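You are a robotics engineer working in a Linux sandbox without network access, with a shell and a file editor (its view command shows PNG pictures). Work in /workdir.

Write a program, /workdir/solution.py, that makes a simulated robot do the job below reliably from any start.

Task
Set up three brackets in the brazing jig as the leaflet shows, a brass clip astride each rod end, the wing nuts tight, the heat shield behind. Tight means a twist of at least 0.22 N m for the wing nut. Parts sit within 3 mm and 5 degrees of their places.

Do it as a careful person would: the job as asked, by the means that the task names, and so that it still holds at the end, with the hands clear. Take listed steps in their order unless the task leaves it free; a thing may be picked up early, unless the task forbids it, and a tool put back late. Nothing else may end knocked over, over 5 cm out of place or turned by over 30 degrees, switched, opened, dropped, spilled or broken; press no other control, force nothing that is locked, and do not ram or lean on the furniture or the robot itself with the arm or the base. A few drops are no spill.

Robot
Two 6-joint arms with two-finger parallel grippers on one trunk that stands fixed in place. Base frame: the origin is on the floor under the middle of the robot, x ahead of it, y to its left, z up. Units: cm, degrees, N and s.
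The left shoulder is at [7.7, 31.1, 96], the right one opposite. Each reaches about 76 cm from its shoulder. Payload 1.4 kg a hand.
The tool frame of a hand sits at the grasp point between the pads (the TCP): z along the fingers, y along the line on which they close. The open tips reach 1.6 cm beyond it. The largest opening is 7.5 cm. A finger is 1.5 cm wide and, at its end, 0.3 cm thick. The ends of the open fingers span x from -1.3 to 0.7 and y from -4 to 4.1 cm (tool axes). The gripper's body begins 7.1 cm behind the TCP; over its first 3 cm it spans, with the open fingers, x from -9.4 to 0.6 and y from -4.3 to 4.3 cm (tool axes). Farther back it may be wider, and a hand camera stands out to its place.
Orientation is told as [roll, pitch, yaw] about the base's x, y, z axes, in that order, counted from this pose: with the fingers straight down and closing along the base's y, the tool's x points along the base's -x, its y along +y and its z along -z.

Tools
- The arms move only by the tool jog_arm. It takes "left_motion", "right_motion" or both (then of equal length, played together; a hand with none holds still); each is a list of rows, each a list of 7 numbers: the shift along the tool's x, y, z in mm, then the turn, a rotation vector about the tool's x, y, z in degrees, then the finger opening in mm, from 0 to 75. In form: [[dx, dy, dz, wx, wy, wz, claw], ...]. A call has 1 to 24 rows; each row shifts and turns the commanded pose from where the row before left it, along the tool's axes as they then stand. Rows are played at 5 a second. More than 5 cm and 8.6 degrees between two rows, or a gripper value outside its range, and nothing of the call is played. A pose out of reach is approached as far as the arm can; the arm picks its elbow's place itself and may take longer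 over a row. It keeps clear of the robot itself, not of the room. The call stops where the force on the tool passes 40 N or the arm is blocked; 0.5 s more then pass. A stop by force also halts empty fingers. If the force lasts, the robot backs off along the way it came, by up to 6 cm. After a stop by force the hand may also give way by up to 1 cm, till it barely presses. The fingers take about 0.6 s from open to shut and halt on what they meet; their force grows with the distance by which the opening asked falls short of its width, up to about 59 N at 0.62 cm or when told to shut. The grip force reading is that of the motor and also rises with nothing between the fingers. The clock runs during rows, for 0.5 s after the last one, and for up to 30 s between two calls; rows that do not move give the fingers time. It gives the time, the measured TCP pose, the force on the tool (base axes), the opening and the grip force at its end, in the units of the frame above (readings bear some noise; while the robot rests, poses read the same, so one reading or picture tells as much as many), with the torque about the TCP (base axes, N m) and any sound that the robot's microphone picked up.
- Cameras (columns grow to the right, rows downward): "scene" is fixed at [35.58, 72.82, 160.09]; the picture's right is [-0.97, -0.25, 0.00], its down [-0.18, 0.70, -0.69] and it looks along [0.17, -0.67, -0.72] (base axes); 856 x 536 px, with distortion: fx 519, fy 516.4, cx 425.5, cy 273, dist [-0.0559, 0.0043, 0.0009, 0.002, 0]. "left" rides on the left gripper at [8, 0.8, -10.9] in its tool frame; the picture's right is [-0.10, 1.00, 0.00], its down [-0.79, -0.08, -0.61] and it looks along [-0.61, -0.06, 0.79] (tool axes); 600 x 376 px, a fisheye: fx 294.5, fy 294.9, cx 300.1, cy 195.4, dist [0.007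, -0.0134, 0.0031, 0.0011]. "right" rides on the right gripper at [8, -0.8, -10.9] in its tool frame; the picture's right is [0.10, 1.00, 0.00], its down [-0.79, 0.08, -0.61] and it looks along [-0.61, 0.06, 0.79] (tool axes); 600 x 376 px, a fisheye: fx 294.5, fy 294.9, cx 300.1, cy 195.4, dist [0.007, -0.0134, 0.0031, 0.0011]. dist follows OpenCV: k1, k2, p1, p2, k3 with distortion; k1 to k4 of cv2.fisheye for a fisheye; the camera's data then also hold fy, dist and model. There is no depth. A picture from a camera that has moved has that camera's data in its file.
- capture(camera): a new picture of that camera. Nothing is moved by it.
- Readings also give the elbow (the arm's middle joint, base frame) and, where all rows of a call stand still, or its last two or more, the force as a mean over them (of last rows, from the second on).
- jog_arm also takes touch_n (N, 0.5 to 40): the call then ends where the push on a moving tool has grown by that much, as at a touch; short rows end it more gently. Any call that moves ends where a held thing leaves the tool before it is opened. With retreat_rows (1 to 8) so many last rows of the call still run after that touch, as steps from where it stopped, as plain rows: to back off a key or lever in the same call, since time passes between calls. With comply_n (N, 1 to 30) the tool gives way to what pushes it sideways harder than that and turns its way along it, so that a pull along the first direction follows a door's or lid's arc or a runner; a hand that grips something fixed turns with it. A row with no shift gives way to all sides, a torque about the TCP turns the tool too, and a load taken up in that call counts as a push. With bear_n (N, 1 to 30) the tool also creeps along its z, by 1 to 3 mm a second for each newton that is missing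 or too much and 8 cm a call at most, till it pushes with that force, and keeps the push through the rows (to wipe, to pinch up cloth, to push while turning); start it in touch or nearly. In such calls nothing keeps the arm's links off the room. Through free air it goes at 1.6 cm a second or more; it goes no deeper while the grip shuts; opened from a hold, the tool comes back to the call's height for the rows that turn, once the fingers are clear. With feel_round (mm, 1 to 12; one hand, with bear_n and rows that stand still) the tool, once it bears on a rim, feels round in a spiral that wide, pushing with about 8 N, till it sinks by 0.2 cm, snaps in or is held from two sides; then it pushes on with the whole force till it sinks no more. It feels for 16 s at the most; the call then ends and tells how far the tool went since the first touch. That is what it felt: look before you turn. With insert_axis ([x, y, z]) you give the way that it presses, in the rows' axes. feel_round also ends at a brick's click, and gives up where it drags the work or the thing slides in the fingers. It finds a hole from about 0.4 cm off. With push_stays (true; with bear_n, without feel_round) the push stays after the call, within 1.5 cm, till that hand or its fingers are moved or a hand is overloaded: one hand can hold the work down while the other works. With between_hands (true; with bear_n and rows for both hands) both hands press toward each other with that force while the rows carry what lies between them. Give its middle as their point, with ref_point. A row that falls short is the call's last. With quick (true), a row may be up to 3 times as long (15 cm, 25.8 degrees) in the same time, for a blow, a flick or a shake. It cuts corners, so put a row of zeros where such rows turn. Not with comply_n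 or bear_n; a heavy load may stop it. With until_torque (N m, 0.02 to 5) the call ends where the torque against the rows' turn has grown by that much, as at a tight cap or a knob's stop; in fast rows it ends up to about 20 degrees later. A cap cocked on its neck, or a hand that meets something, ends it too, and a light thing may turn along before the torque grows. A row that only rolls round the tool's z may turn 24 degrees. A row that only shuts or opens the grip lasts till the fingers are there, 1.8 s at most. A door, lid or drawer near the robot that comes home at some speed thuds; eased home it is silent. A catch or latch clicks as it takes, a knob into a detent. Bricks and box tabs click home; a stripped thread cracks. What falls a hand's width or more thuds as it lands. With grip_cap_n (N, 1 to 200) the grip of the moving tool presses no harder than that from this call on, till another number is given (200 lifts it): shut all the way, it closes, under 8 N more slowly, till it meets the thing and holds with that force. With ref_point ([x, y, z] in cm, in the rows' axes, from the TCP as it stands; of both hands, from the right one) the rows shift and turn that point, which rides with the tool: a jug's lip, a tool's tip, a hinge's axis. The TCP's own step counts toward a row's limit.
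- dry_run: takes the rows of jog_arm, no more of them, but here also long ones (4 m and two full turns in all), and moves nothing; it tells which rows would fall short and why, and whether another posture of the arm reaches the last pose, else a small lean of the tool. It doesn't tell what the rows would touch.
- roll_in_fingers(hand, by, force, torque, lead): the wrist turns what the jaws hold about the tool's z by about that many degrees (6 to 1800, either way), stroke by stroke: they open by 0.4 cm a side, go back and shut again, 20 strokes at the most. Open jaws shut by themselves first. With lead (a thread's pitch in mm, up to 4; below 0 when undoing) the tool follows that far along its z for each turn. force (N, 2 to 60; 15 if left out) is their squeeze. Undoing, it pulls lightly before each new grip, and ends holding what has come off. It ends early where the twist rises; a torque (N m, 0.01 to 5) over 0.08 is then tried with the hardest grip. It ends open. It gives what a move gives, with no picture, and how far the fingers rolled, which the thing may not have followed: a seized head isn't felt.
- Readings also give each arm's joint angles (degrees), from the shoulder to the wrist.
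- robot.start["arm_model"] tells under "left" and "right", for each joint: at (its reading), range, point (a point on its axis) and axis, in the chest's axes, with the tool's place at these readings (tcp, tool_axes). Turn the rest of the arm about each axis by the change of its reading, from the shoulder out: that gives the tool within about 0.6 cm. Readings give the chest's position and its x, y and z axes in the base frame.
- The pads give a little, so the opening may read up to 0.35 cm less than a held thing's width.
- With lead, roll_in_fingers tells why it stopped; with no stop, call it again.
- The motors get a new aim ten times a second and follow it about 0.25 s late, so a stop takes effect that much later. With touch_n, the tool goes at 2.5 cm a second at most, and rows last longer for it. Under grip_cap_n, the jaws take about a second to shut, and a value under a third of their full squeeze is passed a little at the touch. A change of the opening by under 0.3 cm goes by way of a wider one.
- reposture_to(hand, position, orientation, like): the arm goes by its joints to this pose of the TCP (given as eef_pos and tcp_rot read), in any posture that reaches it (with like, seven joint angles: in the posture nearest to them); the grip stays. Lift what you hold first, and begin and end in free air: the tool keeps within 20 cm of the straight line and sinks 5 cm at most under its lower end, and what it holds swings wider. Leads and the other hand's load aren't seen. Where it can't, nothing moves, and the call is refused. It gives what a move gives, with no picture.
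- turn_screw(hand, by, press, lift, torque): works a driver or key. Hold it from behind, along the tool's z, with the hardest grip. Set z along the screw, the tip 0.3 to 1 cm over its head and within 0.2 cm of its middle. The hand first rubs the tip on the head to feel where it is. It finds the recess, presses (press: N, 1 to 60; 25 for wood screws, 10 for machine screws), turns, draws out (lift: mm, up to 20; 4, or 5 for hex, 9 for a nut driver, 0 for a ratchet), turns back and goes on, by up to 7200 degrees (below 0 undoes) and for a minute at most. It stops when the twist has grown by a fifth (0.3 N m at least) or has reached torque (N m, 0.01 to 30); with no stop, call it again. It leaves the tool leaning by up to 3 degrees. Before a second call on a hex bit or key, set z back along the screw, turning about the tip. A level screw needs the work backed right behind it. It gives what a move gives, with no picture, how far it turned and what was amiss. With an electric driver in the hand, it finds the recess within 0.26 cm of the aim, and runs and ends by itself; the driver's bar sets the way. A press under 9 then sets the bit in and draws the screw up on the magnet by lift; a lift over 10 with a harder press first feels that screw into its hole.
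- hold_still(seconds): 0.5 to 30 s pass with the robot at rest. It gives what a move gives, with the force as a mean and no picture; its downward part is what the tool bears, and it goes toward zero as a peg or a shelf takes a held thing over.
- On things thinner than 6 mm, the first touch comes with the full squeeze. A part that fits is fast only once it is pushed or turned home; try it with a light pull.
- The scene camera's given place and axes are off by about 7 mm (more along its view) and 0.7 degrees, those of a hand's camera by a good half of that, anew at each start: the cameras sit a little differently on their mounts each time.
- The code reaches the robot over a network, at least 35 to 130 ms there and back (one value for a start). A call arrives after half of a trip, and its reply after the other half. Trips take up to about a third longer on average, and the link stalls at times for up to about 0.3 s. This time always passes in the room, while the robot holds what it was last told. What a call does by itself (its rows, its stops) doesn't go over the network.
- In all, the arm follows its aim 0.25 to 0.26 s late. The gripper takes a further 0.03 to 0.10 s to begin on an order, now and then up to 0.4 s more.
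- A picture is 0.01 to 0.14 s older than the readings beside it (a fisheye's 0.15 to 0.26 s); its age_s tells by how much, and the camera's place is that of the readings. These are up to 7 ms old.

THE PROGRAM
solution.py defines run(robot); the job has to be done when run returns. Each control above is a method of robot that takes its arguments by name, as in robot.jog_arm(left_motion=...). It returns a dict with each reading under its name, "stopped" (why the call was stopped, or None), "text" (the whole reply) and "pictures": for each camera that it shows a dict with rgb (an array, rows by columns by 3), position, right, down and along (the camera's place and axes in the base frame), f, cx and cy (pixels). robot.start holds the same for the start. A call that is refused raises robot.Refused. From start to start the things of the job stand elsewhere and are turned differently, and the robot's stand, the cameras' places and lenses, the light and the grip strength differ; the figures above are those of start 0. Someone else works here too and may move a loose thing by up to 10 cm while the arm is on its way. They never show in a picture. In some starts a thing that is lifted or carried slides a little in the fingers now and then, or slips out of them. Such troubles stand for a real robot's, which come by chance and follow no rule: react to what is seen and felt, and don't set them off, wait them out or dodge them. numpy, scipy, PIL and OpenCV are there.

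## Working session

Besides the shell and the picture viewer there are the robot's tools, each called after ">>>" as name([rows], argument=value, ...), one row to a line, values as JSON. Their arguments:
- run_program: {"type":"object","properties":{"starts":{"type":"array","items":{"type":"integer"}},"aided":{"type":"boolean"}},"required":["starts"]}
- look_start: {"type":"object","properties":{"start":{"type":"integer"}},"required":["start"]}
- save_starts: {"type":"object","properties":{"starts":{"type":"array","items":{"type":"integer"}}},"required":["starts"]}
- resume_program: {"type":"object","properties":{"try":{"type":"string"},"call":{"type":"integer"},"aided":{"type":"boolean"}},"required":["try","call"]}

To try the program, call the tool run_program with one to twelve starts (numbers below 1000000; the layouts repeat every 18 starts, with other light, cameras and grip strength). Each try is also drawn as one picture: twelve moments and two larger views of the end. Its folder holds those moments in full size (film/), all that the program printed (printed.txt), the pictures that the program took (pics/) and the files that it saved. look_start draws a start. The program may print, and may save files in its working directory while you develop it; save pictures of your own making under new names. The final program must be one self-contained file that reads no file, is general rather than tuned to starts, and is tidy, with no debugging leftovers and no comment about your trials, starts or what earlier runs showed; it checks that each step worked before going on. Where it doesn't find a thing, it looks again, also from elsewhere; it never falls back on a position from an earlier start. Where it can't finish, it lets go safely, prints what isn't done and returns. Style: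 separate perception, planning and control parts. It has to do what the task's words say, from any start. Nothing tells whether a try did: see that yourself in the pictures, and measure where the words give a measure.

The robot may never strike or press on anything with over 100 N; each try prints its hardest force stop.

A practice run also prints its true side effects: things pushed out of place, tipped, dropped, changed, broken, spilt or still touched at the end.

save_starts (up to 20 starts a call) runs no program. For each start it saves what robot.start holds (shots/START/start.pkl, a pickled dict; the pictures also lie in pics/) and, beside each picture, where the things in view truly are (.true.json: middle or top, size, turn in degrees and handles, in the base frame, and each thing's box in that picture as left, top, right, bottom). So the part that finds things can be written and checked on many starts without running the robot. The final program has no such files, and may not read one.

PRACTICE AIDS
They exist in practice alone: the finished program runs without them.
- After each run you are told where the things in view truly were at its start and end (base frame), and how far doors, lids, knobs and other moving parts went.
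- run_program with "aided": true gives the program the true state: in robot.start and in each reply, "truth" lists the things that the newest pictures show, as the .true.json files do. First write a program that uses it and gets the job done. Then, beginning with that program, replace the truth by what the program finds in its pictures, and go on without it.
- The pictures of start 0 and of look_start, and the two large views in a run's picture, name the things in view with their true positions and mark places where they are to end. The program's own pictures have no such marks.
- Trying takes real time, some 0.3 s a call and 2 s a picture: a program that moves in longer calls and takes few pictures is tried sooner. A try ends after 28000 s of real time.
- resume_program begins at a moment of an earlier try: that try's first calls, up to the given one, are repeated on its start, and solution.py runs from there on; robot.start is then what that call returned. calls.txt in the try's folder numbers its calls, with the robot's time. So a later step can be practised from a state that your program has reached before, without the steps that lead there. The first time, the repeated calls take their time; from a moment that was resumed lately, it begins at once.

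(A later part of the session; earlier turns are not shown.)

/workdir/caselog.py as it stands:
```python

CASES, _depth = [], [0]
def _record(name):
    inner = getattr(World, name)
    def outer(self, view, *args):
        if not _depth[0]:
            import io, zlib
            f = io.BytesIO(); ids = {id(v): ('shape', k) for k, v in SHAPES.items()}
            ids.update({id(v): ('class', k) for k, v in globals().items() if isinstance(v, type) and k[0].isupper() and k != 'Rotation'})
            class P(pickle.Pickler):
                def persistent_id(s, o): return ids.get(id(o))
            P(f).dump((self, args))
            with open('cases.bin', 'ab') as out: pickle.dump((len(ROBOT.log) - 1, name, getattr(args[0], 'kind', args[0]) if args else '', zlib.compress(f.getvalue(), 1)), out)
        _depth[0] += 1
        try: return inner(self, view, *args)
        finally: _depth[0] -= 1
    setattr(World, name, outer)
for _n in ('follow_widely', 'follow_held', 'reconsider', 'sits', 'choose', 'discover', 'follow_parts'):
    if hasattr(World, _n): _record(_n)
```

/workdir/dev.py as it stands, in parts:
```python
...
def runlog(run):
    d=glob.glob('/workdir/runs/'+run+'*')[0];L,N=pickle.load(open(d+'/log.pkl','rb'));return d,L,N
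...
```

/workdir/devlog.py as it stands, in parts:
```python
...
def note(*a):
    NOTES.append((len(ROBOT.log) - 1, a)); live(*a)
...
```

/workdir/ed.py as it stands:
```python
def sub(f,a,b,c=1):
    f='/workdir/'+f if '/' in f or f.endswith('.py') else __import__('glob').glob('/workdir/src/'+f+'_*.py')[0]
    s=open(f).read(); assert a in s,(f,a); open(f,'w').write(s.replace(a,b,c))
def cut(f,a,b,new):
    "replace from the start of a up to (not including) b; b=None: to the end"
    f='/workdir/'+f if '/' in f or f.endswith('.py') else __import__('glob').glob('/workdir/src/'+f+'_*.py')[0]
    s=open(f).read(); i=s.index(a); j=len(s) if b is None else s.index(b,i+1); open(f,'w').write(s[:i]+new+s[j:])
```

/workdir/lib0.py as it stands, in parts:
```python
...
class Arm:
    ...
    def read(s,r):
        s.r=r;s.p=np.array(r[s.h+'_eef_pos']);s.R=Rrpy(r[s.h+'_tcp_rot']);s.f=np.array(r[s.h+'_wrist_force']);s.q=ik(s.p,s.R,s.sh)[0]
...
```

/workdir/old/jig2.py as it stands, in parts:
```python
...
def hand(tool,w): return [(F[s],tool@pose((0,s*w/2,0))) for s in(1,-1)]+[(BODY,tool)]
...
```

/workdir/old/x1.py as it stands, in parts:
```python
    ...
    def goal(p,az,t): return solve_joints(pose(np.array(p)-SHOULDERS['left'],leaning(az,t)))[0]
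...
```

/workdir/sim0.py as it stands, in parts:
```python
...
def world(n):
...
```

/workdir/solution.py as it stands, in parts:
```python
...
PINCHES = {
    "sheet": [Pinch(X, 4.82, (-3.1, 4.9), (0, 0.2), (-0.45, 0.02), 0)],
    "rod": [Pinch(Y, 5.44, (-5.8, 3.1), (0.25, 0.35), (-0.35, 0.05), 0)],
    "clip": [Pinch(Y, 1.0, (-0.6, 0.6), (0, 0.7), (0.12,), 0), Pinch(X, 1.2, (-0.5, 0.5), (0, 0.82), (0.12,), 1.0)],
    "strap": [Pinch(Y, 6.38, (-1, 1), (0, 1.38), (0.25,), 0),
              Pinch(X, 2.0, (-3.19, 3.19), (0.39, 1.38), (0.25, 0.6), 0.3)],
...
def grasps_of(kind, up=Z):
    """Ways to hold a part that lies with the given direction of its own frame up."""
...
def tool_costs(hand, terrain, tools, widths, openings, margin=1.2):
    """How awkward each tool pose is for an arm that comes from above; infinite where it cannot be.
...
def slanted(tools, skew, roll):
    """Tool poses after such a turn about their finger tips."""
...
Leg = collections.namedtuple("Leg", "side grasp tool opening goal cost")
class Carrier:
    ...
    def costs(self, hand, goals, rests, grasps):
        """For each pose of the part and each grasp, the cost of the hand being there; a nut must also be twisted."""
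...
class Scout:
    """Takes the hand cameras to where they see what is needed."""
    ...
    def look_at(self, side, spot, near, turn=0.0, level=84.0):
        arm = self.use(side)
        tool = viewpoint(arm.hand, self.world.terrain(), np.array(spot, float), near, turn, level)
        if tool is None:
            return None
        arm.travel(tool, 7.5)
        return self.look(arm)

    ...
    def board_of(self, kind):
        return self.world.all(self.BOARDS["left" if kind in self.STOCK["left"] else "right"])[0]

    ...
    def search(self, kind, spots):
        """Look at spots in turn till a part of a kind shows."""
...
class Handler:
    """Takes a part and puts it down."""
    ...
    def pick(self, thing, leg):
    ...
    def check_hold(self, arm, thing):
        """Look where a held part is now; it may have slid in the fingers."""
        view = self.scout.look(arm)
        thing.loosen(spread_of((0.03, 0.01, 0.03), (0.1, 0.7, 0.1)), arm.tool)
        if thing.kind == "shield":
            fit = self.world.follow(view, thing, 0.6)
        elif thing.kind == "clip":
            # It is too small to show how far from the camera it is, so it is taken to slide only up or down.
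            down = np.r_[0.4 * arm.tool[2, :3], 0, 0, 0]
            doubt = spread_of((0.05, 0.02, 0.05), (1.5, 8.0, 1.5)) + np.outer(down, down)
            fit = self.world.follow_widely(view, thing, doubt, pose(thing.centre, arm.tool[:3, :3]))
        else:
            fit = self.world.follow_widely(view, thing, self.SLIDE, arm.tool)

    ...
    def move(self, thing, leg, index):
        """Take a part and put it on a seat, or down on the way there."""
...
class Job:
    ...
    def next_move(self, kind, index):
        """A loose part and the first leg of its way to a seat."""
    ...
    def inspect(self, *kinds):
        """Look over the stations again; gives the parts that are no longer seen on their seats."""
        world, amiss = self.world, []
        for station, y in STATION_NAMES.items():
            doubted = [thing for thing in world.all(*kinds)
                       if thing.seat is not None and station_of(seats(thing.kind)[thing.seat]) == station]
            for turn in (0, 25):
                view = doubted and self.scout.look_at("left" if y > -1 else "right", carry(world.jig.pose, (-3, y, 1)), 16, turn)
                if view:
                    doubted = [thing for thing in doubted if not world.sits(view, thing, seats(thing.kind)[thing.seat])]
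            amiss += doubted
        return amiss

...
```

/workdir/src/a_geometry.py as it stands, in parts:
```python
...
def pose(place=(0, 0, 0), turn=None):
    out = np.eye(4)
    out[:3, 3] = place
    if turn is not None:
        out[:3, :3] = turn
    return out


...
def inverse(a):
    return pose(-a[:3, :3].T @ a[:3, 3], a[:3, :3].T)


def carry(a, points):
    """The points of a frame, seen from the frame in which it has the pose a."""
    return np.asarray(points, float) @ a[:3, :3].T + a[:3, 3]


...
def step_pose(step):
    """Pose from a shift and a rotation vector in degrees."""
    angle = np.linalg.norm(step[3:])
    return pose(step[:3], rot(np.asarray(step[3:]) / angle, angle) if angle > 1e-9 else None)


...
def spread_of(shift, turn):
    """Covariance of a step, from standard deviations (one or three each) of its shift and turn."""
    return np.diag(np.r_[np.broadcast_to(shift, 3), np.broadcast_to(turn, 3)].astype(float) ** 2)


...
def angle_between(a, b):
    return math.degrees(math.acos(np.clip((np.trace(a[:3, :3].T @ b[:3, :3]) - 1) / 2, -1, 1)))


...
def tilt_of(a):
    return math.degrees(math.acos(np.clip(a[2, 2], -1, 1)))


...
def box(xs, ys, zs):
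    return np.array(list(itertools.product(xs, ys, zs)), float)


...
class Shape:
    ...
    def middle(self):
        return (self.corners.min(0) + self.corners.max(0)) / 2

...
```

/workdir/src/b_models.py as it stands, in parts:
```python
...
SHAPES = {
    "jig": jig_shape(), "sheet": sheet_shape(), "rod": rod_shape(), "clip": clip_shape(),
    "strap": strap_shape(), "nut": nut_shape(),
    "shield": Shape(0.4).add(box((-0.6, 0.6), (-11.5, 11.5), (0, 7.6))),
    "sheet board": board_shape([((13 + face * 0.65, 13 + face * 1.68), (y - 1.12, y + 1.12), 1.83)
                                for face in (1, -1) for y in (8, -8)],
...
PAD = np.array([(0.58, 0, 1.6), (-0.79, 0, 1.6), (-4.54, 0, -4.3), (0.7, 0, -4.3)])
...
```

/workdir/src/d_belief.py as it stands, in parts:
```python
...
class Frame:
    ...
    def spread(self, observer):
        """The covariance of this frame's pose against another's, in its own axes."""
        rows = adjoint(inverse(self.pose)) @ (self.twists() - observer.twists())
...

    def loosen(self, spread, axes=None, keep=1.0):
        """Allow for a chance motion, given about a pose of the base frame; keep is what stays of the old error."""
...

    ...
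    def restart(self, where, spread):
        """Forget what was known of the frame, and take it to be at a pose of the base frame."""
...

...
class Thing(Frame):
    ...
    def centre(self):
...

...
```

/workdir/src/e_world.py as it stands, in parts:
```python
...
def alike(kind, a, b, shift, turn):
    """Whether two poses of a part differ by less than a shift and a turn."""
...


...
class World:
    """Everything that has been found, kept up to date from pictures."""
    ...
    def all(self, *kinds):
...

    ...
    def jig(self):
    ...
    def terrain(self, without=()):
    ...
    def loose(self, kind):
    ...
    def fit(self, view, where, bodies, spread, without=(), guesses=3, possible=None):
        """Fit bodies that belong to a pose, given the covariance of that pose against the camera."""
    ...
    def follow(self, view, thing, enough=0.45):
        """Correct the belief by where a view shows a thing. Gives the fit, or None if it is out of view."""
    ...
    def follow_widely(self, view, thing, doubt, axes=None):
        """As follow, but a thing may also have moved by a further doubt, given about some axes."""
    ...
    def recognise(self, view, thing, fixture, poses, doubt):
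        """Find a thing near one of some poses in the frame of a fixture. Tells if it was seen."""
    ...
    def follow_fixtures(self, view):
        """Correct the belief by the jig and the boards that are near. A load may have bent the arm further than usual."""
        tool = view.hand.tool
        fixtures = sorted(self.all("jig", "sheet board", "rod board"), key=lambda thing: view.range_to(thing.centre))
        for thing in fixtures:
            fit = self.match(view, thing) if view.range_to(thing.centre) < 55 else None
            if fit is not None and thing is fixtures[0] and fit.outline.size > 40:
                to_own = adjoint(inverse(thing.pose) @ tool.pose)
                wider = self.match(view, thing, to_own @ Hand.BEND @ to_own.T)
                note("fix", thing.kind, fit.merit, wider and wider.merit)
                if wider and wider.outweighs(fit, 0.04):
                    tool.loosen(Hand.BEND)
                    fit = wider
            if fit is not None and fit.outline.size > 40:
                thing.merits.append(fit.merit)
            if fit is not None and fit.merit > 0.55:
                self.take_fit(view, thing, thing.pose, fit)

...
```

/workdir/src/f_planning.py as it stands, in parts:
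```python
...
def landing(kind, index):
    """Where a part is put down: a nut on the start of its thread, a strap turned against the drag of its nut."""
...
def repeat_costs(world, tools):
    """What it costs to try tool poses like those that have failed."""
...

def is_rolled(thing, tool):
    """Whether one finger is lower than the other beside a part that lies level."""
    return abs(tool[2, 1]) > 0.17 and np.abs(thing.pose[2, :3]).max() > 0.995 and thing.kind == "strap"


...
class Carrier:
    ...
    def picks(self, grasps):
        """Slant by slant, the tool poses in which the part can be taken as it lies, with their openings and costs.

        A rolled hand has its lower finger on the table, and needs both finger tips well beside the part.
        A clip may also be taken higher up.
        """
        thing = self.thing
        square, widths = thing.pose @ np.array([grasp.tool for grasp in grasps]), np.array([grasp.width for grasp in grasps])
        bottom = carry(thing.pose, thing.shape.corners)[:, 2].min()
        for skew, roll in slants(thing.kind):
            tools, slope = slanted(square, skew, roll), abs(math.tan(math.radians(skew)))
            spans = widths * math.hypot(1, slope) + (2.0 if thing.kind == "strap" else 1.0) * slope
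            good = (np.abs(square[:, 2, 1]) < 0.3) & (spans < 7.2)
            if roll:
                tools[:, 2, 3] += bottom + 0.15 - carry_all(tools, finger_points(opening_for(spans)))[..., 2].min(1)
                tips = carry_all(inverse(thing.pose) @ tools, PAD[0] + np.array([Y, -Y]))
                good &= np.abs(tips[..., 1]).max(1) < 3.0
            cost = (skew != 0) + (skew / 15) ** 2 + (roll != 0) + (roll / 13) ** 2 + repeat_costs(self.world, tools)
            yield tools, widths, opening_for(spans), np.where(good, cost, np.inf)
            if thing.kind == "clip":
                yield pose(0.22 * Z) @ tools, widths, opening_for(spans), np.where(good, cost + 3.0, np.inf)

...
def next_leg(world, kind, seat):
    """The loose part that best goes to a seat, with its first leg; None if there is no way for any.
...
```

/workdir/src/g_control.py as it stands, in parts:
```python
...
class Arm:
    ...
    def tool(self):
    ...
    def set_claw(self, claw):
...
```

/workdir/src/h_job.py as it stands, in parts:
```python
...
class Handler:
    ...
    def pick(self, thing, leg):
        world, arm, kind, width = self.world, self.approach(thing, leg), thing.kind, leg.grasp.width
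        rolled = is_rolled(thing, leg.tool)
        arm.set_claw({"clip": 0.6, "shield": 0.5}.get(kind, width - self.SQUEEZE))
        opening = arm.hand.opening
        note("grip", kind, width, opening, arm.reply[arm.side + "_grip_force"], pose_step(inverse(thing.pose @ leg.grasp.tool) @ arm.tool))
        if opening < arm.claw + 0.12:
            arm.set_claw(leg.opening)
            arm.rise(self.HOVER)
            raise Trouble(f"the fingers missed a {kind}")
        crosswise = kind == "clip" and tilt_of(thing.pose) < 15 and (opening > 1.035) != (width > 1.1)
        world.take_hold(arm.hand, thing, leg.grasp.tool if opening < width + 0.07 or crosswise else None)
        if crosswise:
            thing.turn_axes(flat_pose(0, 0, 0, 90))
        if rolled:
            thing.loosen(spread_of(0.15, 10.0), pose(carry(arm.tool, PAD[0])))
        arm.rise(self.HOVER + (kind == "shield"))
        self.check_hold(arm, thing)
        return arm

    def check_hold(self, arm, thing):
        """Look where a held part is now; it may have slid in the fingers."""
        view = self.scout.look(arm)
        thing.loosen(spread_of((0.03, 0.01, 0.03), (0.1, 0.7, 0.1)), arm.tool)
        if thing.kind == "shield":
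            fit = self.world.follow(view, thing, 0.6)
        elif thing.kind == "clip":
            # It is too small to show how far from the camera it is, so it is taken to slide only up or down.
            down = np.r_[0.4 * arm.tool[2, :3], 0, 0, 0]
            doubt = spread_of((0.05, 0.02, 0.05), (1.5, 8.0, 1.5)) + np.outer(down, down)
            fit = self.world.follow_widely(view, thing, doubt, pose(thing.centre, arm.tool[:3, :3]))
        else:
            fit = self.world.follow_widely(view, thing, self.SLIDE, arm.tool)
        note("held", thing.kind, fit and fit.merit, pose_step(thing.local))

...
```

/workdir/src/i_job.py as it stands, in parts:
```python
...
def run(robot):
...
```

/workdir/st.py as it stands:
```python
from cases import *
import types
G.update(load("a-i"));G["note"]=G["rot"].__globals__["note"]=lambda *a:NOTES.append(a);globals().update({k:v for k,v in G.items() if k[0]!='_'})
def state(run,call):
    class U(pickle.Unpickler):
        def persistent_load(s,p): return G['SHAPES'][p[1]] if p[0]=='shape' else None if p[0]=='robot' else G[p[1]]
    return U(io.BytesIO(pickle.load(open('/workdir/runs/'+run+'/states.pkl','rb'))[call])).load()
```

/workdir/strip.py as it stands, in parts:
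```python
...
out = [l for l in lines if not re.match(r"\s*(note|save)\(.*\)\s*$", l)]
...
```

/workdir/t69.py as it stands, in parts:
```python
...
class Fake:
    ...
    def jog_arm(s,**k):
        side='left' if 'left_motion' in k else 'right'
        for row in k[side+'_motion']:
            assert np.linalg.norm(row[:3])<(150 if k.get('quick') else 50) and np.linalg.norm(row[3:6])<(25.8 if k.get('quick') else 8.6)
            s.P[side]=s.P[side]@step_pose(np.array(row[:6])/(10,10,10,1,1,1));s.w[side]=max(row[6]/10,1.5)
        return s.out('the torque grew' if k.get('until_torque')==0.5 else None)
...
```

View /workdir/v/a.png

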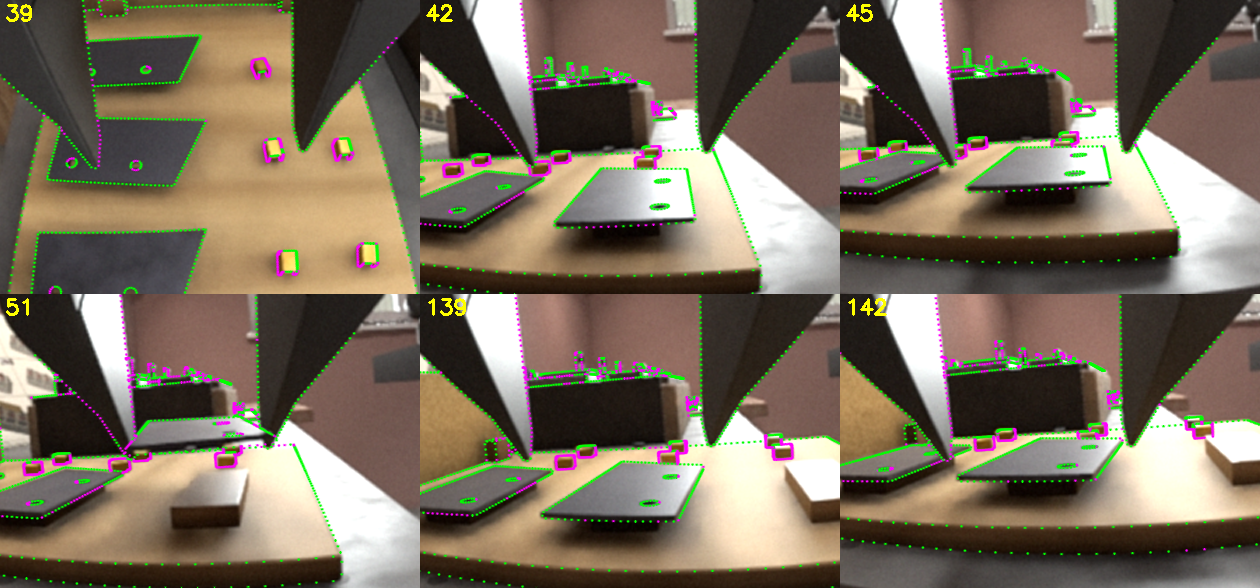

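```bash
cd /workdir; cat > t75.py <<'EOF'
from st import *
rows=[]
for r in sorted(glob.glob('runs/04[34]_start*')):
    d,L,N=runlog(r.split('/')[-1]);leg=None
    for k,(c,a) in enumerate(N):
        if a[0]=='leg': leg=a
        if a[0]=='grip' and a[1]=='sheet':
            h=[b for _,b in N[k:k+14] if b[0]=='held'][:2]
            if len(h)<2: continue
            sk=np.linalg.norm(a[5][3:]);loc=step_pose(h[0][3]);tip=carry(inverse(loc),PAD[0]);cam=carry(inverse(loc),np.array([8,0,-10.9]))
            end=(4.9-tip[1]) if cam[1]>tip[1] else tip[1]+3.1
            rows.append((round(leg[6]),round(sk),round(end,1),round(tip[2],2),round(h[0][2] or 0,2),round(h[1][2] or 0,2),r[-3:],c,round(a[3],2),a[4]))
for x in sorted(rows): 
    if x[0]>=35 or x[1]>5: print(*x)
EOF
python3 t75.py
```

```text
6 10 3.3 -0.36 0.84 0.85 246 128 4.75 25.7
25 10 4.0 -0.53 0.91 0.92 233 49 4.75 19.7
25 10 4.0 -0.52 0.91 0.84 238 167 4.74 28.8
25 10 4.1 -0.56 0.94 0.87 246 98 4.73 20.6
25 10 4.2 -0.74 0.77 0.71 220 152 4.72 32.8
25 10 4.3 -0.73 0.85 0.74 228 95 4.73 25.8
30 10 4.1 -0.66 0.92 0.72 245 107 4.71 34.4
35 0 4.7 -0.58 0.91 0.87 239 49 4.74 28.7
35 0 5.3 -0.62 0.93 0.92 223 208 4.75 31.6
35 1 4.6 -0.55 0.87 0.8 226 49 4.74 27.7
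35 1 4.7 -0.49 0.92 0.84 230 49 4.73 30.6
35 1 5.4 -0.52 0.91 0.88 241 137 4.76 31.5
35 10 4.3 -0.51 0.91 0.9 236 48 4.71 22.3
35 10 4.5 -0.64 0.75 0.72 226 183 4.74 27.3
35 10 4.6 -0.62 0.76 0.86 222 48 4.74 20.0
35 10 4.9 -0.66 0.91 0.74 230 160 4.73 30.6
35 20 3.8 -0.59 0.83 0.9 229 48 4.72 24.7
35 20 3.8 -0.57 0.86 0.91 247 48 4.73 20.0
40 1 4.8 -0.71 0.89 0.84 249 221 4.73 27.4
40 10 6.6 -0.53 0.84 0.8 239 192 4.74 29.6
40 20 3.9 -0.58 0.87 0.94 217 48 4.73 19.9
44 10 2.7 -0.5 0.82 0.85 239 162 4.75 34.6
45 1 4.9 -0.42 0.9 0.9 231 48 4.75 27.2
45 1 5.0 -0.65 0.85 0.87 249 48 4.73 26.6
45 9 2.4 -0.55 0.77 0.76 226 81 4.9 38.9
45 10 0.7 -0.66 0.78 0.76 241 53 4.72 26.0
45 10 0.8 -0.62 0.73 0.77 223 48 4.7 29.6
45 10 4.3 -0.57 0.7 0.86 242 48 4.73 23.4
45 10 4.3 -0.57 0.9 0.89 219 49 4.7 33.4
45 10 4.5 -0.55 0.87 0.94 237 50 4.72 22.5
45 10 4.5 -0.51 0.95 0.82 231 220 4.72 26.7
45 10 5.1 -0.52 0.9 0.94 243 48 4.75 33.3
45 10 5.2 -0.55 0.92 0.86 220 119 4.74 38.1
45 10 5.5 -0.7 0.81 0.87 238 121 4.74 33.4
45 20 2.5 -0.6 0.87 0.89 245 48 4.71 35.1
45 20 3.9 -0.5 0.88 0.93 228 48 4.73 25.1
45 20 4.1 -0.55 0.93 0.92 246 48 4.73 20.4
46 0 3.2 -0.5 0.83 0.85 234 96 4.73 35.1
46 10 1.3 -0.43 0.89 0.93 216 129 4.74 23.0
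49 0 2.1 -0.4 0.86 0.87 223 154 4.75 31.2
50 0 2.6 -0.5 0.88 0.86 230 80 4.75 32.5
50 0 3.2 -0.44 0.91 0.89 231 79 4.75 27.2
50 1 0.7 -0.6 0.81 0.86 234 311 4.73 33.3
50 1 2.7 -0.29 0.9 0.9 239 78 4.75 29.4
50 1 3.3 -0.51 0.84 0.84 249 80 4.73 26.7
50 10 1.0 -0.72 0.7 0.73 249 125 4.71 26.5
50 10 1.1 -0.48 0.62 0.94 231 124 4.72 26.3
50 10 2.3 -0.54 0.62 0.84 234 48 4.75 34.7
50 11 -0.0 -0.61 0.79 0.89 234 552 4.73 33.8
50 20 2.4 -0.65 0.61 0.87 239 126 4.74 29.7
50 20 2.5 -0.6 0.63 0.85 234 145 4.73 39.0
50 20 2.6 -0.64 0.58 0.83 216 48 4.77 23.5
54 30 5.7 -0.38 0.74 0.72 234 217 4.71 33.2
```

```bash
cd /workdir; python3 - <<'EOF'
from ed import *
sub('f','''            cost = (skew != 0) + (skew / 15) ** 2 + (roll != 0) + (roll / 13) ** 2 + repeat_costs(self.world, tools)
''','''            cost = (skew != 0) + (skew / 15) ** 2 + (roll != 0) + (roll / 13) ** 2 + repeat_costs(self.world, tools)
            cost = cost + 12.0 * (skew != 0) * by_its_end(thing.kind, inverse(thing.pose) @ square)
''')
sub('f','''def is_rolled(thing, tool):''','''def by_its_end(kind, grasps):
    """Whether grasps hold a sheet by its end, from where fingers that close askew squeeze it out."""
    along = (grasps @ np.r_[PAD[0], 1])[..., 1] - SHAPES[kind].middle[1]
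    return (kind == "sheet") & (along * grasps[..., 1, 2] < -0.5)


def is_rolled(thing, tool):''')
sub('h','''        if rolled:
            thing.loosen(spread_of(0.15, 10.0)''','''        if by_its_end(kind, leg.grasp.tool) and angle_between(leg.tool, lying @ leg.grasp.tool) > 6:
            thing.restart(thing.pose @ pose(math.copysign(1.0, leg.grasp.tool[1, 2]) * Y), thing.spread(arm.hand.tool))
            thing.loosen(spread_of((0.0, 0.7, 0.0), 0.0))
        if rolled:
            thing.loosen(spread_of(0.15, 10.0)''')
sub('h','''        rolled = is_rolled(thing, leg.tool)
        arm.set_claw({''','''        rolled, lying = is_rolled(thing, leg.tool), thing.pose
        arm.set_claw({''')
EOF
cat > t76.py <<'EOF'
from st import *
print(SHAPES['sheet'].middle)
for run in('044_start234','044_start239','043_start231','043_start216','043_start223','044_start241','044_start249','044_start245'):
    d,L,N=runlog(run);svs=[a[1] for c,a in N if a[0]=='saved'][:3]
    for sv in svs:
        job=state(run,sv);W=job.world;W.failed_tools=[];i=sum(t.seat is not None for t in W.all('sheet'))
        old=next(a for c,a in N if a[0]=='leg' and c>=sv)
        if old[1]!='sheet': continue
        i=old[2];t0=time.time();m=next_leg(W,'sheet',W.jig.pose@landing('sheet',i))
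        if not m: print(run,sv,'None');continue
        t,l=m;tip=carry(l.grasp.tool,PAD[0]);end=(4.9-tip[1]) if l.grasp.tool[1,2]<0 else tip[1]+3.1
        print(run[-3:],sv,'jig %.0f'%W.jig.pose[0,3],'seat',i,'old %.1f t%.0f'%(old[4],old[6]),'| new',l.side,'%.1f'%l.cost,'x %.0f'%t.centre[0],'tilt %.0f'%(180-tilt_of(l.tool)),'skew %.0f'%angle_between(l.tool,t.pose@l.grasp.tool),'end %.1f'%end,bool(by_its_end('sheet',l.grasp.tool)),'goal y %.1f'%(l.goal[1,3]-W.jig.pose[1,3]),'%.0fs'%(time.time()-t0))
EOF
python3 t76.py
```

```text
[ 0.   -0.01  0.1 ]
234 39 jig 61 seat 0 old 17.7 t50 | new left 21.6 x 49 tilt 50 skew 10 end 5.0 False goal y -0.1 9s
234 136 jig 61 seat 1 old 10.4 t50 | new left 15.1 x 49 tilt 20 skew 0 end 4.1 False goal y 11.4 5s
044_start234 484 None
239 39 jig 61 seat 0 old 14.5 t35 | new left 14.5 x 48 tilt 35 skew 0 end 4.7 False goal y 11.4 9s
239 115 jig 61 seat 1 old 10.3 t50 | new left 11.3 x 49 tilt 45 skew 10 end 4.3 False goal y -0.1 2s
239 180 jig 61 seat 2 old 8.9 t40 | new left 8.9 x 57 tilt 40 skew 10 end 6.7 False goal y 11.4 1s
231 39 jig 61 seat 0 old 14.4 t45 | new left 14.4 x 47 tilt 45 skew 0 end 4.9 False goal y 11.4 8s
231 115 jig 61 seat 1 old 10.5 t50 | new left 15.1 x 49 tilt 40 skew 0 end 4.8 False goal y 11.4 5s
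231 211 jig 61 seat 2 old 8.2 t45 | new left 8.2 x 57 tilt 45 skew 10 end 4.9 False goal y 11.4 1s
216 39 jig 61 seat 0 old 17.5 t50 | new left 21.5 x 49 tilt 50 skew 10 end 5.0 False goal y -0.1 7s
Traceback (most recent call last):
  File "/workdir/t76.py", line 7, in <module>
    old=next(a for c,a in N if a[0]=='leg' and c>=sv)
StopIteration
```

```bash
cd /workdir; python3 - <<'EOF'
from ed import *
cut('f','def by_its_end(kind, grasps):','def is_rolled','''def by_its_end(kind, grasps):
    """Whether grasps hold a sheet by its end, from where fingers that close askew squeeze it out."""
    along, (first, last) = (grasps @ np.r_[PAD[0], 1])[..., 1], PINCHES["sheet"][0].along
    return (kind == "sheet") & (np.where(grasps[..., 1, 0] > 0, last - along, along - first) < 3.2)


''')
sub('h','''            thing.restart(thing.pose @ pose(math.copysign(1.0, leg.grasp.tool[1, 2]) * Y), thing.spread(arm.hand.tool))
''','''            thing.local = thing.local @ pose(-np.sign(leg.grasp.tool[1, 0]) * Y)
''')
sub('t76.py',"old=next(a for c,a in N if a[0]=='leg' and c>=sv)","old=next((a for c,a in N if a[0]=='leg' and c>=sv),[0,0])")
sub('t76.py',"'044_start239','043_start231','043_start216',","")
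EOF
python3 t76.py & cat > t77.py <<'EOF'
import ast,sys,re
src=open('/workdir/solution.py').read();T=ast.parse(src)
names=[n.id for n in ast.walk(T) if isinstance(n,ast.Name) and isinstance(n.ctx,ast.Load)]+[n.attr for n in ast.walk(T) if isinstance(n,ast.Attribute) and isinstance(n.ctx,ast.Load)]
import collections,builtins;C=collections.Counter(names)
for n in ast.walk(T):
    if isinstance(n,(ast.FunctionDef,ast.ClassDef)) and not C[n.name] and not n.name.startswith('__'): print('unused def',n.name)
    if isinstance(n,ast.FunctionDef):
        st={x.id for x in ast.walk(n) if isinstance(x,ast.Name) and isinstance(x.ctx,ast.Store)}|{a.arg for a in n.args.args}
        ld={x.id for x in ast.walk(n) if isinstance(x,ast.Name) and isinstance(x.ctx,ast.Load)}
        u=st-ld-{'_','self'}
        if u: print('unused var',n.name,u)
    if isinstance(n,(ast.Import,ast.ImportFrom)):
        for a in n.names:
            if not C[(a.asname or a.name).split('.')[0]]: print('unused import',a.name)
for n in T.body:
    for m in ([n] if not isinstance(n,ast.ClassDef) else n.body):
        if isinstance(m,ast.Assign):
            for x in ast.walk(m):
                if isinstance(x,ast.Name) and isinstance(x.ctx,ast.Store) and not C[x.id]: print('unused const',x.id)
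stored={n.id for n in ast.walk(T) if isinstance(n,ast.Name) and not isinstance(n.ctx,ast.Load)}|{n.name for n in ast.walk(T) if isinstance(n,(ast.FunctionDef,ast.ClassDef,ast.ExceptHandler))}|{n.arg for n in ast.walk(T) if isinstance(n,ast.arg)}|{(a.asname or a.name) for n in ast.walk(T) if isinstance(n,(ast.Import,ast.ImportFrom)) for a in n.names}
print('undefined',{n.id for n in ast.walk(T) if isinstance(n,ast.Name)}-stored-set(dir(builtins)))
print('unused attr',{n.attr for n in ast.walk(T) if isinstance(n,ast.Attribute) and isinstance(n.ctx,ast.Store) and not C[n.attr]})
for i,l in enumerate(src.split('\n')):
    if len(l)>125: print(i+1,len(l),l)
EOF
python3 strip.py; python3 t77.py; head -40 solution.py; grep -n "#" solution.py | grep -v "====" ; wait
```

```text
unused def wrap
unused def run
unused var check_hold {'fit'}
undefined set()
unused attr set()
383 129     far, thick = (np.interp(z, (-7.1, -4.3, -1.29, 1.6), sizes) for sizes in ((-7.5, -4.54, -2.7, -0.79), (3.0, 2.0, 0.77, 0.3)))
1339 141             if len(rivals) < (4 if max(spans) > 1 else 7) and not any(alike(kind, where, other, 0.4 * shape.radius, 30) for other in rivals):
1448 126     palm = np.r_[box(np.linspace(-9.4, 0.9, 6), np.linspace(-4.6, 4.6, 5), (-6.8,)), box((-9.4, 0.9), (-6, 0, 6), (-10, -14))]
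1521 132         costs[rows] = np.where((tight < 0) | (gap < (0.5 if margin > 0.2 else -0.7)), np.inf, cost + 4.0 * np.maximum(1.2 - gap, 0))
1581 127         spots += [carry(board.pose, box((-9, -5, -1, 3), (-8, 0, 8), (0,))) for board in world.all("sheet board", "rod board")]
2562 138         free = np.isfinite(tool_costs(arm.hand, self.world.terrain(), np.array(tools), *np.full((2, len(tools)), arm.hand.opening + 1.2)))
2804 131             if view and world.recognise(view, shield, fixture, poses, spread_of((0.1, 0.25 if fixture is jig else 1.2, 0.1), 1.0)):
2935 129                 view = doubted and self.scout.look_at("left" if y > -1 else "right", carry(world.jig.pose, (-3, y, 1)), 16, turn)
import collections
import contextlib
import copy
import functools
import itertools
import math

import cv2
import numpy as np
from scipy.optimize import linprog
from scipy.spatial import ConvexHull
from scipy.spatial.transform import Rotation

# =============================================================================
# Geometry (cm and degrees; a pose is a 4 x 4 matrix)
# =============================================================================

X, Y, Z = np.eye(3)


def rot(axis, degrees):
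    """Rotation matrix about a unit axis."""
    x, y, z = axis
    k = np.array([[0, -z, y], [z, 0, -x], [-y, x, 0]], float)
    angle = math.radians(degrees)
    return np.eye(3) + math.sin(angle) * k + (1 - math.cos(angle)) * k @ k


def pose(place=(0, 0, 0), turn=None):
    out = np.eye(4)
    out[:3, 3] = place
    if turn is not None:
        out[:3, :3] = turn
    return out


def flat_pose(x, y, z, yaw=0.0):
    return pose((x, y, z), rot(Z, yaw))


15:# Geometry (cm and degrees; a pose is a 4 x 4 matrix)
238:# Models: the things of the job, the hand and the arm
353:# Per part: how many, the period of its turn about the upright, and the ways in which it can lie.
364:# How far a part can shift and turn on its seat.
450:# Perception: pictures, and fitting the edges of known shapes to them
669:        # What is still in doubt once the outline is placed to within a few pixels.
715:        # How large a body looks tells little of how far away it is.
744:# Perception: one Kalman filter over the errors of the arms, the cameras and the things
893:        # With the fingers straight down, the place of the tool is read to within some millimetres.
926:# Perception: the things on the table
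1098:    # ---- following what is known ----
1239:    # ---- finding what is not known ----
1402:# Planning: where the parts belong, how to hold them and which way to go
1427:# Two opposite faces of a part: their normal, distance, extent along the part and in height, how far
1428:# above the part's bottom the finger tips may end, and what is lost by choosing them.
1487:            # Grips that stay short of the underside count apart: with these, a toppled part can be stood up.
1797:# By its lean, where the middle of the shield's underside comes to rest in the forks: ahead of its seat and above it.
1944:# Control: moving an arm by its joints, and looking
2203:# Control: finding, taking and placing parts
2211:    # Spots ahead of the jig's middle and toward a board's side, with a turn of the hand toward the jig.
2404:    # How far above its place a part first meets the jig.
2406:    # From how far above its place it finds its own way.
2408:    # Where to aim, try by try: toward the wrist, since a part that is pressed skids away from it, and sideways.
2436:            # The lower finger stays on the table as it closes.
2471:            # It is too small to show how far from the camera it is, so it is taken to slide only up or down.
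2637:# Control: the wing nuts, the heat shield and the whole job
[ 0.   -0.01  0.1 ]
234 39 jig 61 seat 0 old 17.7 t50 | new left 21.6 x 49 tilt 50 skew 10 end 5.0 False goal y -0.1 12s
234 136 jig 61 seat 1 old 10.4 t50 | new left 15.1 x 49 tilt 20 skew 0 end 4.1 False goal y 11.4 7s
044_start234 484 None
223 39 jig 56 seat 0 old 10.6 t45 | new left 13.1 x 46 tilt 20 skew 0 end 4.4 False goal y 11.4 7s
223 197 jig 56 seat 1 old 7.6 t35 | new left 7.6 x 49 tilt 35 skew 0 end 5.4 False goal y -0.1 2s
223 229 jig 56 seat 2 old 7.0 t10 | new left 7.0 x 57 tilt 10 skew 0 end 4.2 False goal y 11.4 1s
241 39 jig 56 seat 0 old 10.6 t45 | new left 13.1 x 46 tilt 20 skew 0 end 4.4 False goal y 11.4 7s
241 128 jig 56 seat 1 old 7.7 t35 | new left 7.7 x 49 tilt 35 skew 0 end 5.4 False goal y -0.1 2s
241 157 jig 56 seat 2 old 7.0 t10 | new left 7.0 x 57 tilt 10 skew 0 end 4.2 False goal y 11.4 1s
249 39 jig 61 seat 0 old 14.3 t45 | new left 14.3 x 47 tilt 45 skew 0 end 4.9 False goal y 11.4 7s
249 116 jig 61 seat 1 old 10.4 t50 | new left 14.9 x 49 tilt 40 skew 0 end 4.8 False goal y 11.4 4s
249 211 jig 61 seat 2 old 7.9 t40 | new left 7.9 x 57 tilt 40 skew 0 end 4.8 False goal y 11.4 1s
245 39 jig 56 seat 0 old 10.4 t45 | new left 10.8 x 45 tilt 45 skew 20 end 4.3 False goal y -11.6 2s
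245 95 jig 56 seat 1 old 8.3 t30 | new left 8.3 x 49 tilt 30 skew 10 end 4.6 False goal y -0.1 1s
245 127 jig 56 seat 2 old 9.6 t0 | new left 9.6 x 58 tilt 0 skew 10 end 4.6 False goal y 11.4 1s
```

```bash
cd /workdir; grep -n "def wrap" -A4 src/*.py; python3 - <<'EOF'
from ed import *
import re
sub('e','''            if fit is not None and fit.outline.size > 40:
                thing.merits.append(fit.merit)
''','''                thing.merits.append(fit.merit)
''')
s=open('src/a_geometry.py').read()
m=re.search(r'def wrap\(.*?\n\n\n',s,re.S)
if m: s=s.replace(m.group(0),'')
s='''"""Sets up three brackets in the brazing jig: sheets, rods, clips, straps, wing nuts and the heat shield.

Perception fits the edges of known shapes to the hand cameras' pictures and keeps one belief over the things and
the errors of the arms. Planning picks arms, grasps and ways from that belief. Control moves the arms and looks
after each step whether it has worked.
"""

'''+s
open('src/a_geometry.py','w').write(s)
sub('h','fit = self.world.follow(view, thing, 0.6)','self.world.follow(view, thing, 0.6)')
sub('h','fit = self.world.follow_widely(view, thing, doubt','self.world.follow_widely(view, thing, doubt')
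sub('h','fit = self.world.follow_widely(view, thing, self.SLIDE','self.world.follow_widely(view, thing, self.SLIDE')
sub('h','note("held", thing.kind, fit and fit.merit, pose_step','note("held", thing.kind, 0, pose_step')
sub('b','''    far, thick = (np.interp(z, (-7.1, -4.3, -1.29, 1.6), sizes) for sizes in ((-7.5, -4.54, -2.7, -0.79), (3.0, 2.0, 0.77, 0.3)))''',
'''    far, thick = (np.interp(z, (-7.1, -4.3, -1.29, 1.6), sizes)
                  for sizes in ((-7.5, -4.54, -2.7, -0.79), (3.0, 2.0, 0.77, 0.3)))''')
sub('e','''            if len(rivals) < (4 if max(spans) > 1 else 7) and not any(alike(kind, where, other, 0.4 * shape.radius, 30) for other in rivals):
''','''            same = any(alike(kind, where, other, 0.4 * shape.radius, 30) for other in rivals)
            if len(rivals) < (4 if max(spans) > 1 else 7) and not same:
''')
sub('f','''(-6.8,)), box((-9.4, 0.9), (-6, 0, 6)''','''(-6.8,)),
                 box((-9.4, 0.9), (-6, 0, 6)''')
sub('f','''        costs[rows] = np.where((tight < 0) | (gap < (0.5 if margin > 0.2 else -0.7)), np.inf, cost + 4.0 * np.maximum(1.2 - gap, 0))''',
'''        blocked = (tight < 0) | (gap < (0.5 if margin > 0.2 else -0.7))
        costs[rows] = np.where(blocked, np.inf, cost + 4.0 * np.maximum(1.2 - gap, 0))''')
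sub('f','''(0,))) for board in world.all("sheet board", "rod board")]''','''(0,)))
                  for board in world.all("sheet board", "rod board")]''')
sub('h','''        free = np.isfinite(tool_costs(arm.hand, self.world.terrain(), np.array(tools), *np.full((2, len(tools)), arm.hand.opening + 1.2)))''',
'''        openings = np.full(len(tools), arm.hand.opening + 1.2)
        free = np.isfinite(tool_costs(arm.hand, self.world.terrain(), np.array(tools), openings, openings))''')
sub('i','''            if view and world.recognise(view, shield, fixture, poses, spread_of((0.1, 0.25 if fixture is jig else 1.2, 0.1), 1.0)):''',
'''            doubt = spread_of((0.1, 0.25 if fixture is jig else 1.2, 0.1), 1.0)
            if view and world.recognise(view, shield, fixture, poses, doubt):''')
sub('i','''            for turn in (0, 25):
                view = doubted and self.scout.look_at("left" if y > -1 else "right", carry(world.jig.pose, (-3, y, 1)), 16, turn)''',
'''            side, spot = "left" if y > -1 else "right", carry(world.jig.pose, (-3, y, 1))
            for turn in (0, 25):
                view = doubted and self.scout.look_at(side, spot, 16, turn)''')
EOF
sed -n '/def follow_fixtures/,/def follow_parts/p' src/e_world.py; printf '#!/bin/bash\n# build.sh x1.py : dev build;  build.sh : final build\ncd /workdir\nif [ -n "$1" ]; then cat src/[a-z]_*.py > solution.py; echo >> solution.py; echo "def run_job(robot): return _job(robot)\n_job = globals().get(\x27run\x27)" >> solution.py; cat "$@" devlog.py caselog.py >> solution.py; else python3 strip.py; fi\npython3 -m py_compile solution.py && wc -l solution.py\n' > build.sh; ./build.sh; python3 t77.py
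cat > t78.py <<'EOF'
exec(open('t69.py').read().split("for run,sv in(('043_start231'")[0])
import traceback
Scout.look=lambda s,a:True
World.choose=lambda *a:True;World.reconsider=lambda *a:True;World.follow_widely=lambda *a:None;World.sits=lambda *a:True
World.find_again=lambda *a:print('find again')
for run,sv,kind,i in(('044_start234',39,'sheet',0),('044_start243',491,'clip',3),('044_start239',605,'clip',5)):
    d,L,N=runlog(run);job=state(run,sv);W=job.world;R=Fake(job,next(l[2] for l in L[sv::-1] if l[0]=='hold_still'))
    for a in job.arms.values(): a.robot=R
    job.scout.board_of(kind).merits.append(0.1)
    t,leg=job.next_move(kind,i);print(run,leg.side,leg.cost,R.n)
    try: job.handler.move(t,leg,i)
    except Trouble as e: print('trouble',e)
    print(R.n,t.seat,t.centre)
    if kind=='sheet':
        g=[g for g in grasps_of('sheet') if by_its_end('sheet',g.tool)][40];t=W.loose('sheet')[-1]
        Handler.approach0=Handler.approach;Handler.approach=lambda s,th,l:job.arms['left']
        job.handler.pick(t,Leg('left',g,slanted((t.pose@g.tool)[None],10,0)[0],6.0,None,0));print('end pick ok');Handler.approach=Handler.approach0
EOF
timeout 170 python3 t78.py
```

```text
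src/a_geometry.py:103:def wrap(degrees, period=360.0):
src/a_geometry.py-104-    return (degrees + period / 2) % period - period / 2
src/a_geometry.py-105-
src/a_geometry.py-106-
src/a_geometry.py-107-def unit(v):
    def follow_fixtures(self, view):
        """Correct the belief by the jig and the boards that are near. A load may have bent the arm further than usual."""
        tool = view.hand.tool
        fixtures = sorted(self.all("jig", "sheet board", "rod board"), key=lambda thing: view.range_to(thing.centre))
        for thing in fixtures:
            fit = self.match(view, thing) if view.range_to(thing.centre) < 55 else None
            if fit is not None and thing is fixtures[0] and fit.outline.size > 40:
                to_own = adjoint(inverse(thing.pose) @ tool.pose)
                wider = self.match(view, thing, to_own @ Hand.BEND @ to_own.T)
                note("fix", thing.kind, fit.merit, wider and wider.merit)
                if wider and wider.outweighs(fit, 0.04):
                    tool.loosen(Hand.BEND)
                    fit = wider
                thing.merits.append(fit.merit)
            if fit is not None and fit.merit > 0.55:
                self.take_fit(view, thing, thing.pose, fit)

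    def follow_parts(self, view):
2996 solution.py
unused def run
undefined set()
unused attr set()
find again
find again
044_start234 left 21.608612938898663 2
trouble the fingers missed a sheet
8 None [48.72 35.71 75.89]
Traceback (most recent call last):
  File "/workdir/t78.py", line 17, in <module>
    job.handler.pick(t,Leg('left',g,slanted((t.pose@g.tool)[None],10,0)[0],6.0,None,0));print('end pick ok');Handler.approach=Handler.approach0
    ~~~~~~~~~~~~~~~~^^^^^^^^^^^^^^^^^^^^^^^^^^^^^^^^^^^^^^^^^^^^^^^^^^^^^^^^^^^^^^^^^^^
  File "/workdir/src/h_job.py", line 257, in pick
    raise Trouble(f"the fingers missed a {kind}")
Trouble: the fingers missed a sheet
```

```bash
cd /workdir; sed -i 's/s.w\[side\]=max(row\[6\]\/10,1.5)/s.w[side]=max(row[6]\/10,getattr(s,"least",1.5))/' t69.py; sed -i "s/    for a in job.arms.values(): a.robot=R$/    R.least=4.75 if kind=='sheet' else 0.96\n    for a in job.arms.values(): a.robot=R/" t78.py; timeout 170 python3 t78.py; cp solution.py bak/final_0400.py; tail -22 solution.py
```

```text
find again
find again
044_start234 left 21.608612938898663 2
15 None [54.49 -5.63 82.06]
end pick ok
find again
find again
044_start243 right 13.466884092517292 4
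20 3 [45.62 -3.14 82.58]
find again
find again
044_start239 right 16.964422351809752 3
20 None [ 56.01 -45.65  75.29]
            self.undone.setdefault(station_of(seats(thing.kind)[thing.seat]), f"its {thing.kind} seems out of place")

    def tidy(self):
        """Put the boards back and take the hands away."""
        for board in list(self.slider.homes):
            if not self.slider.restore(board):
                self.undone["the " + board.kind] = "it is not back in its place"
        for arm in self.arms.values():
            arm.park()


def run(robot):
    job = Job(robot)
    for part in (job.do, job.tidy):
        try:
            part()
        except Trouble as trouble:
            job.undone["the job" if part == job.do else "tidying up"] = str(trouble)
    for what, why in job.undone.items():
        print(f"Not done: {what}, {why}.")
    if not job.undone:
        print("The three brackets are set up, the nuts are tight and the shield stands behind them.")
```

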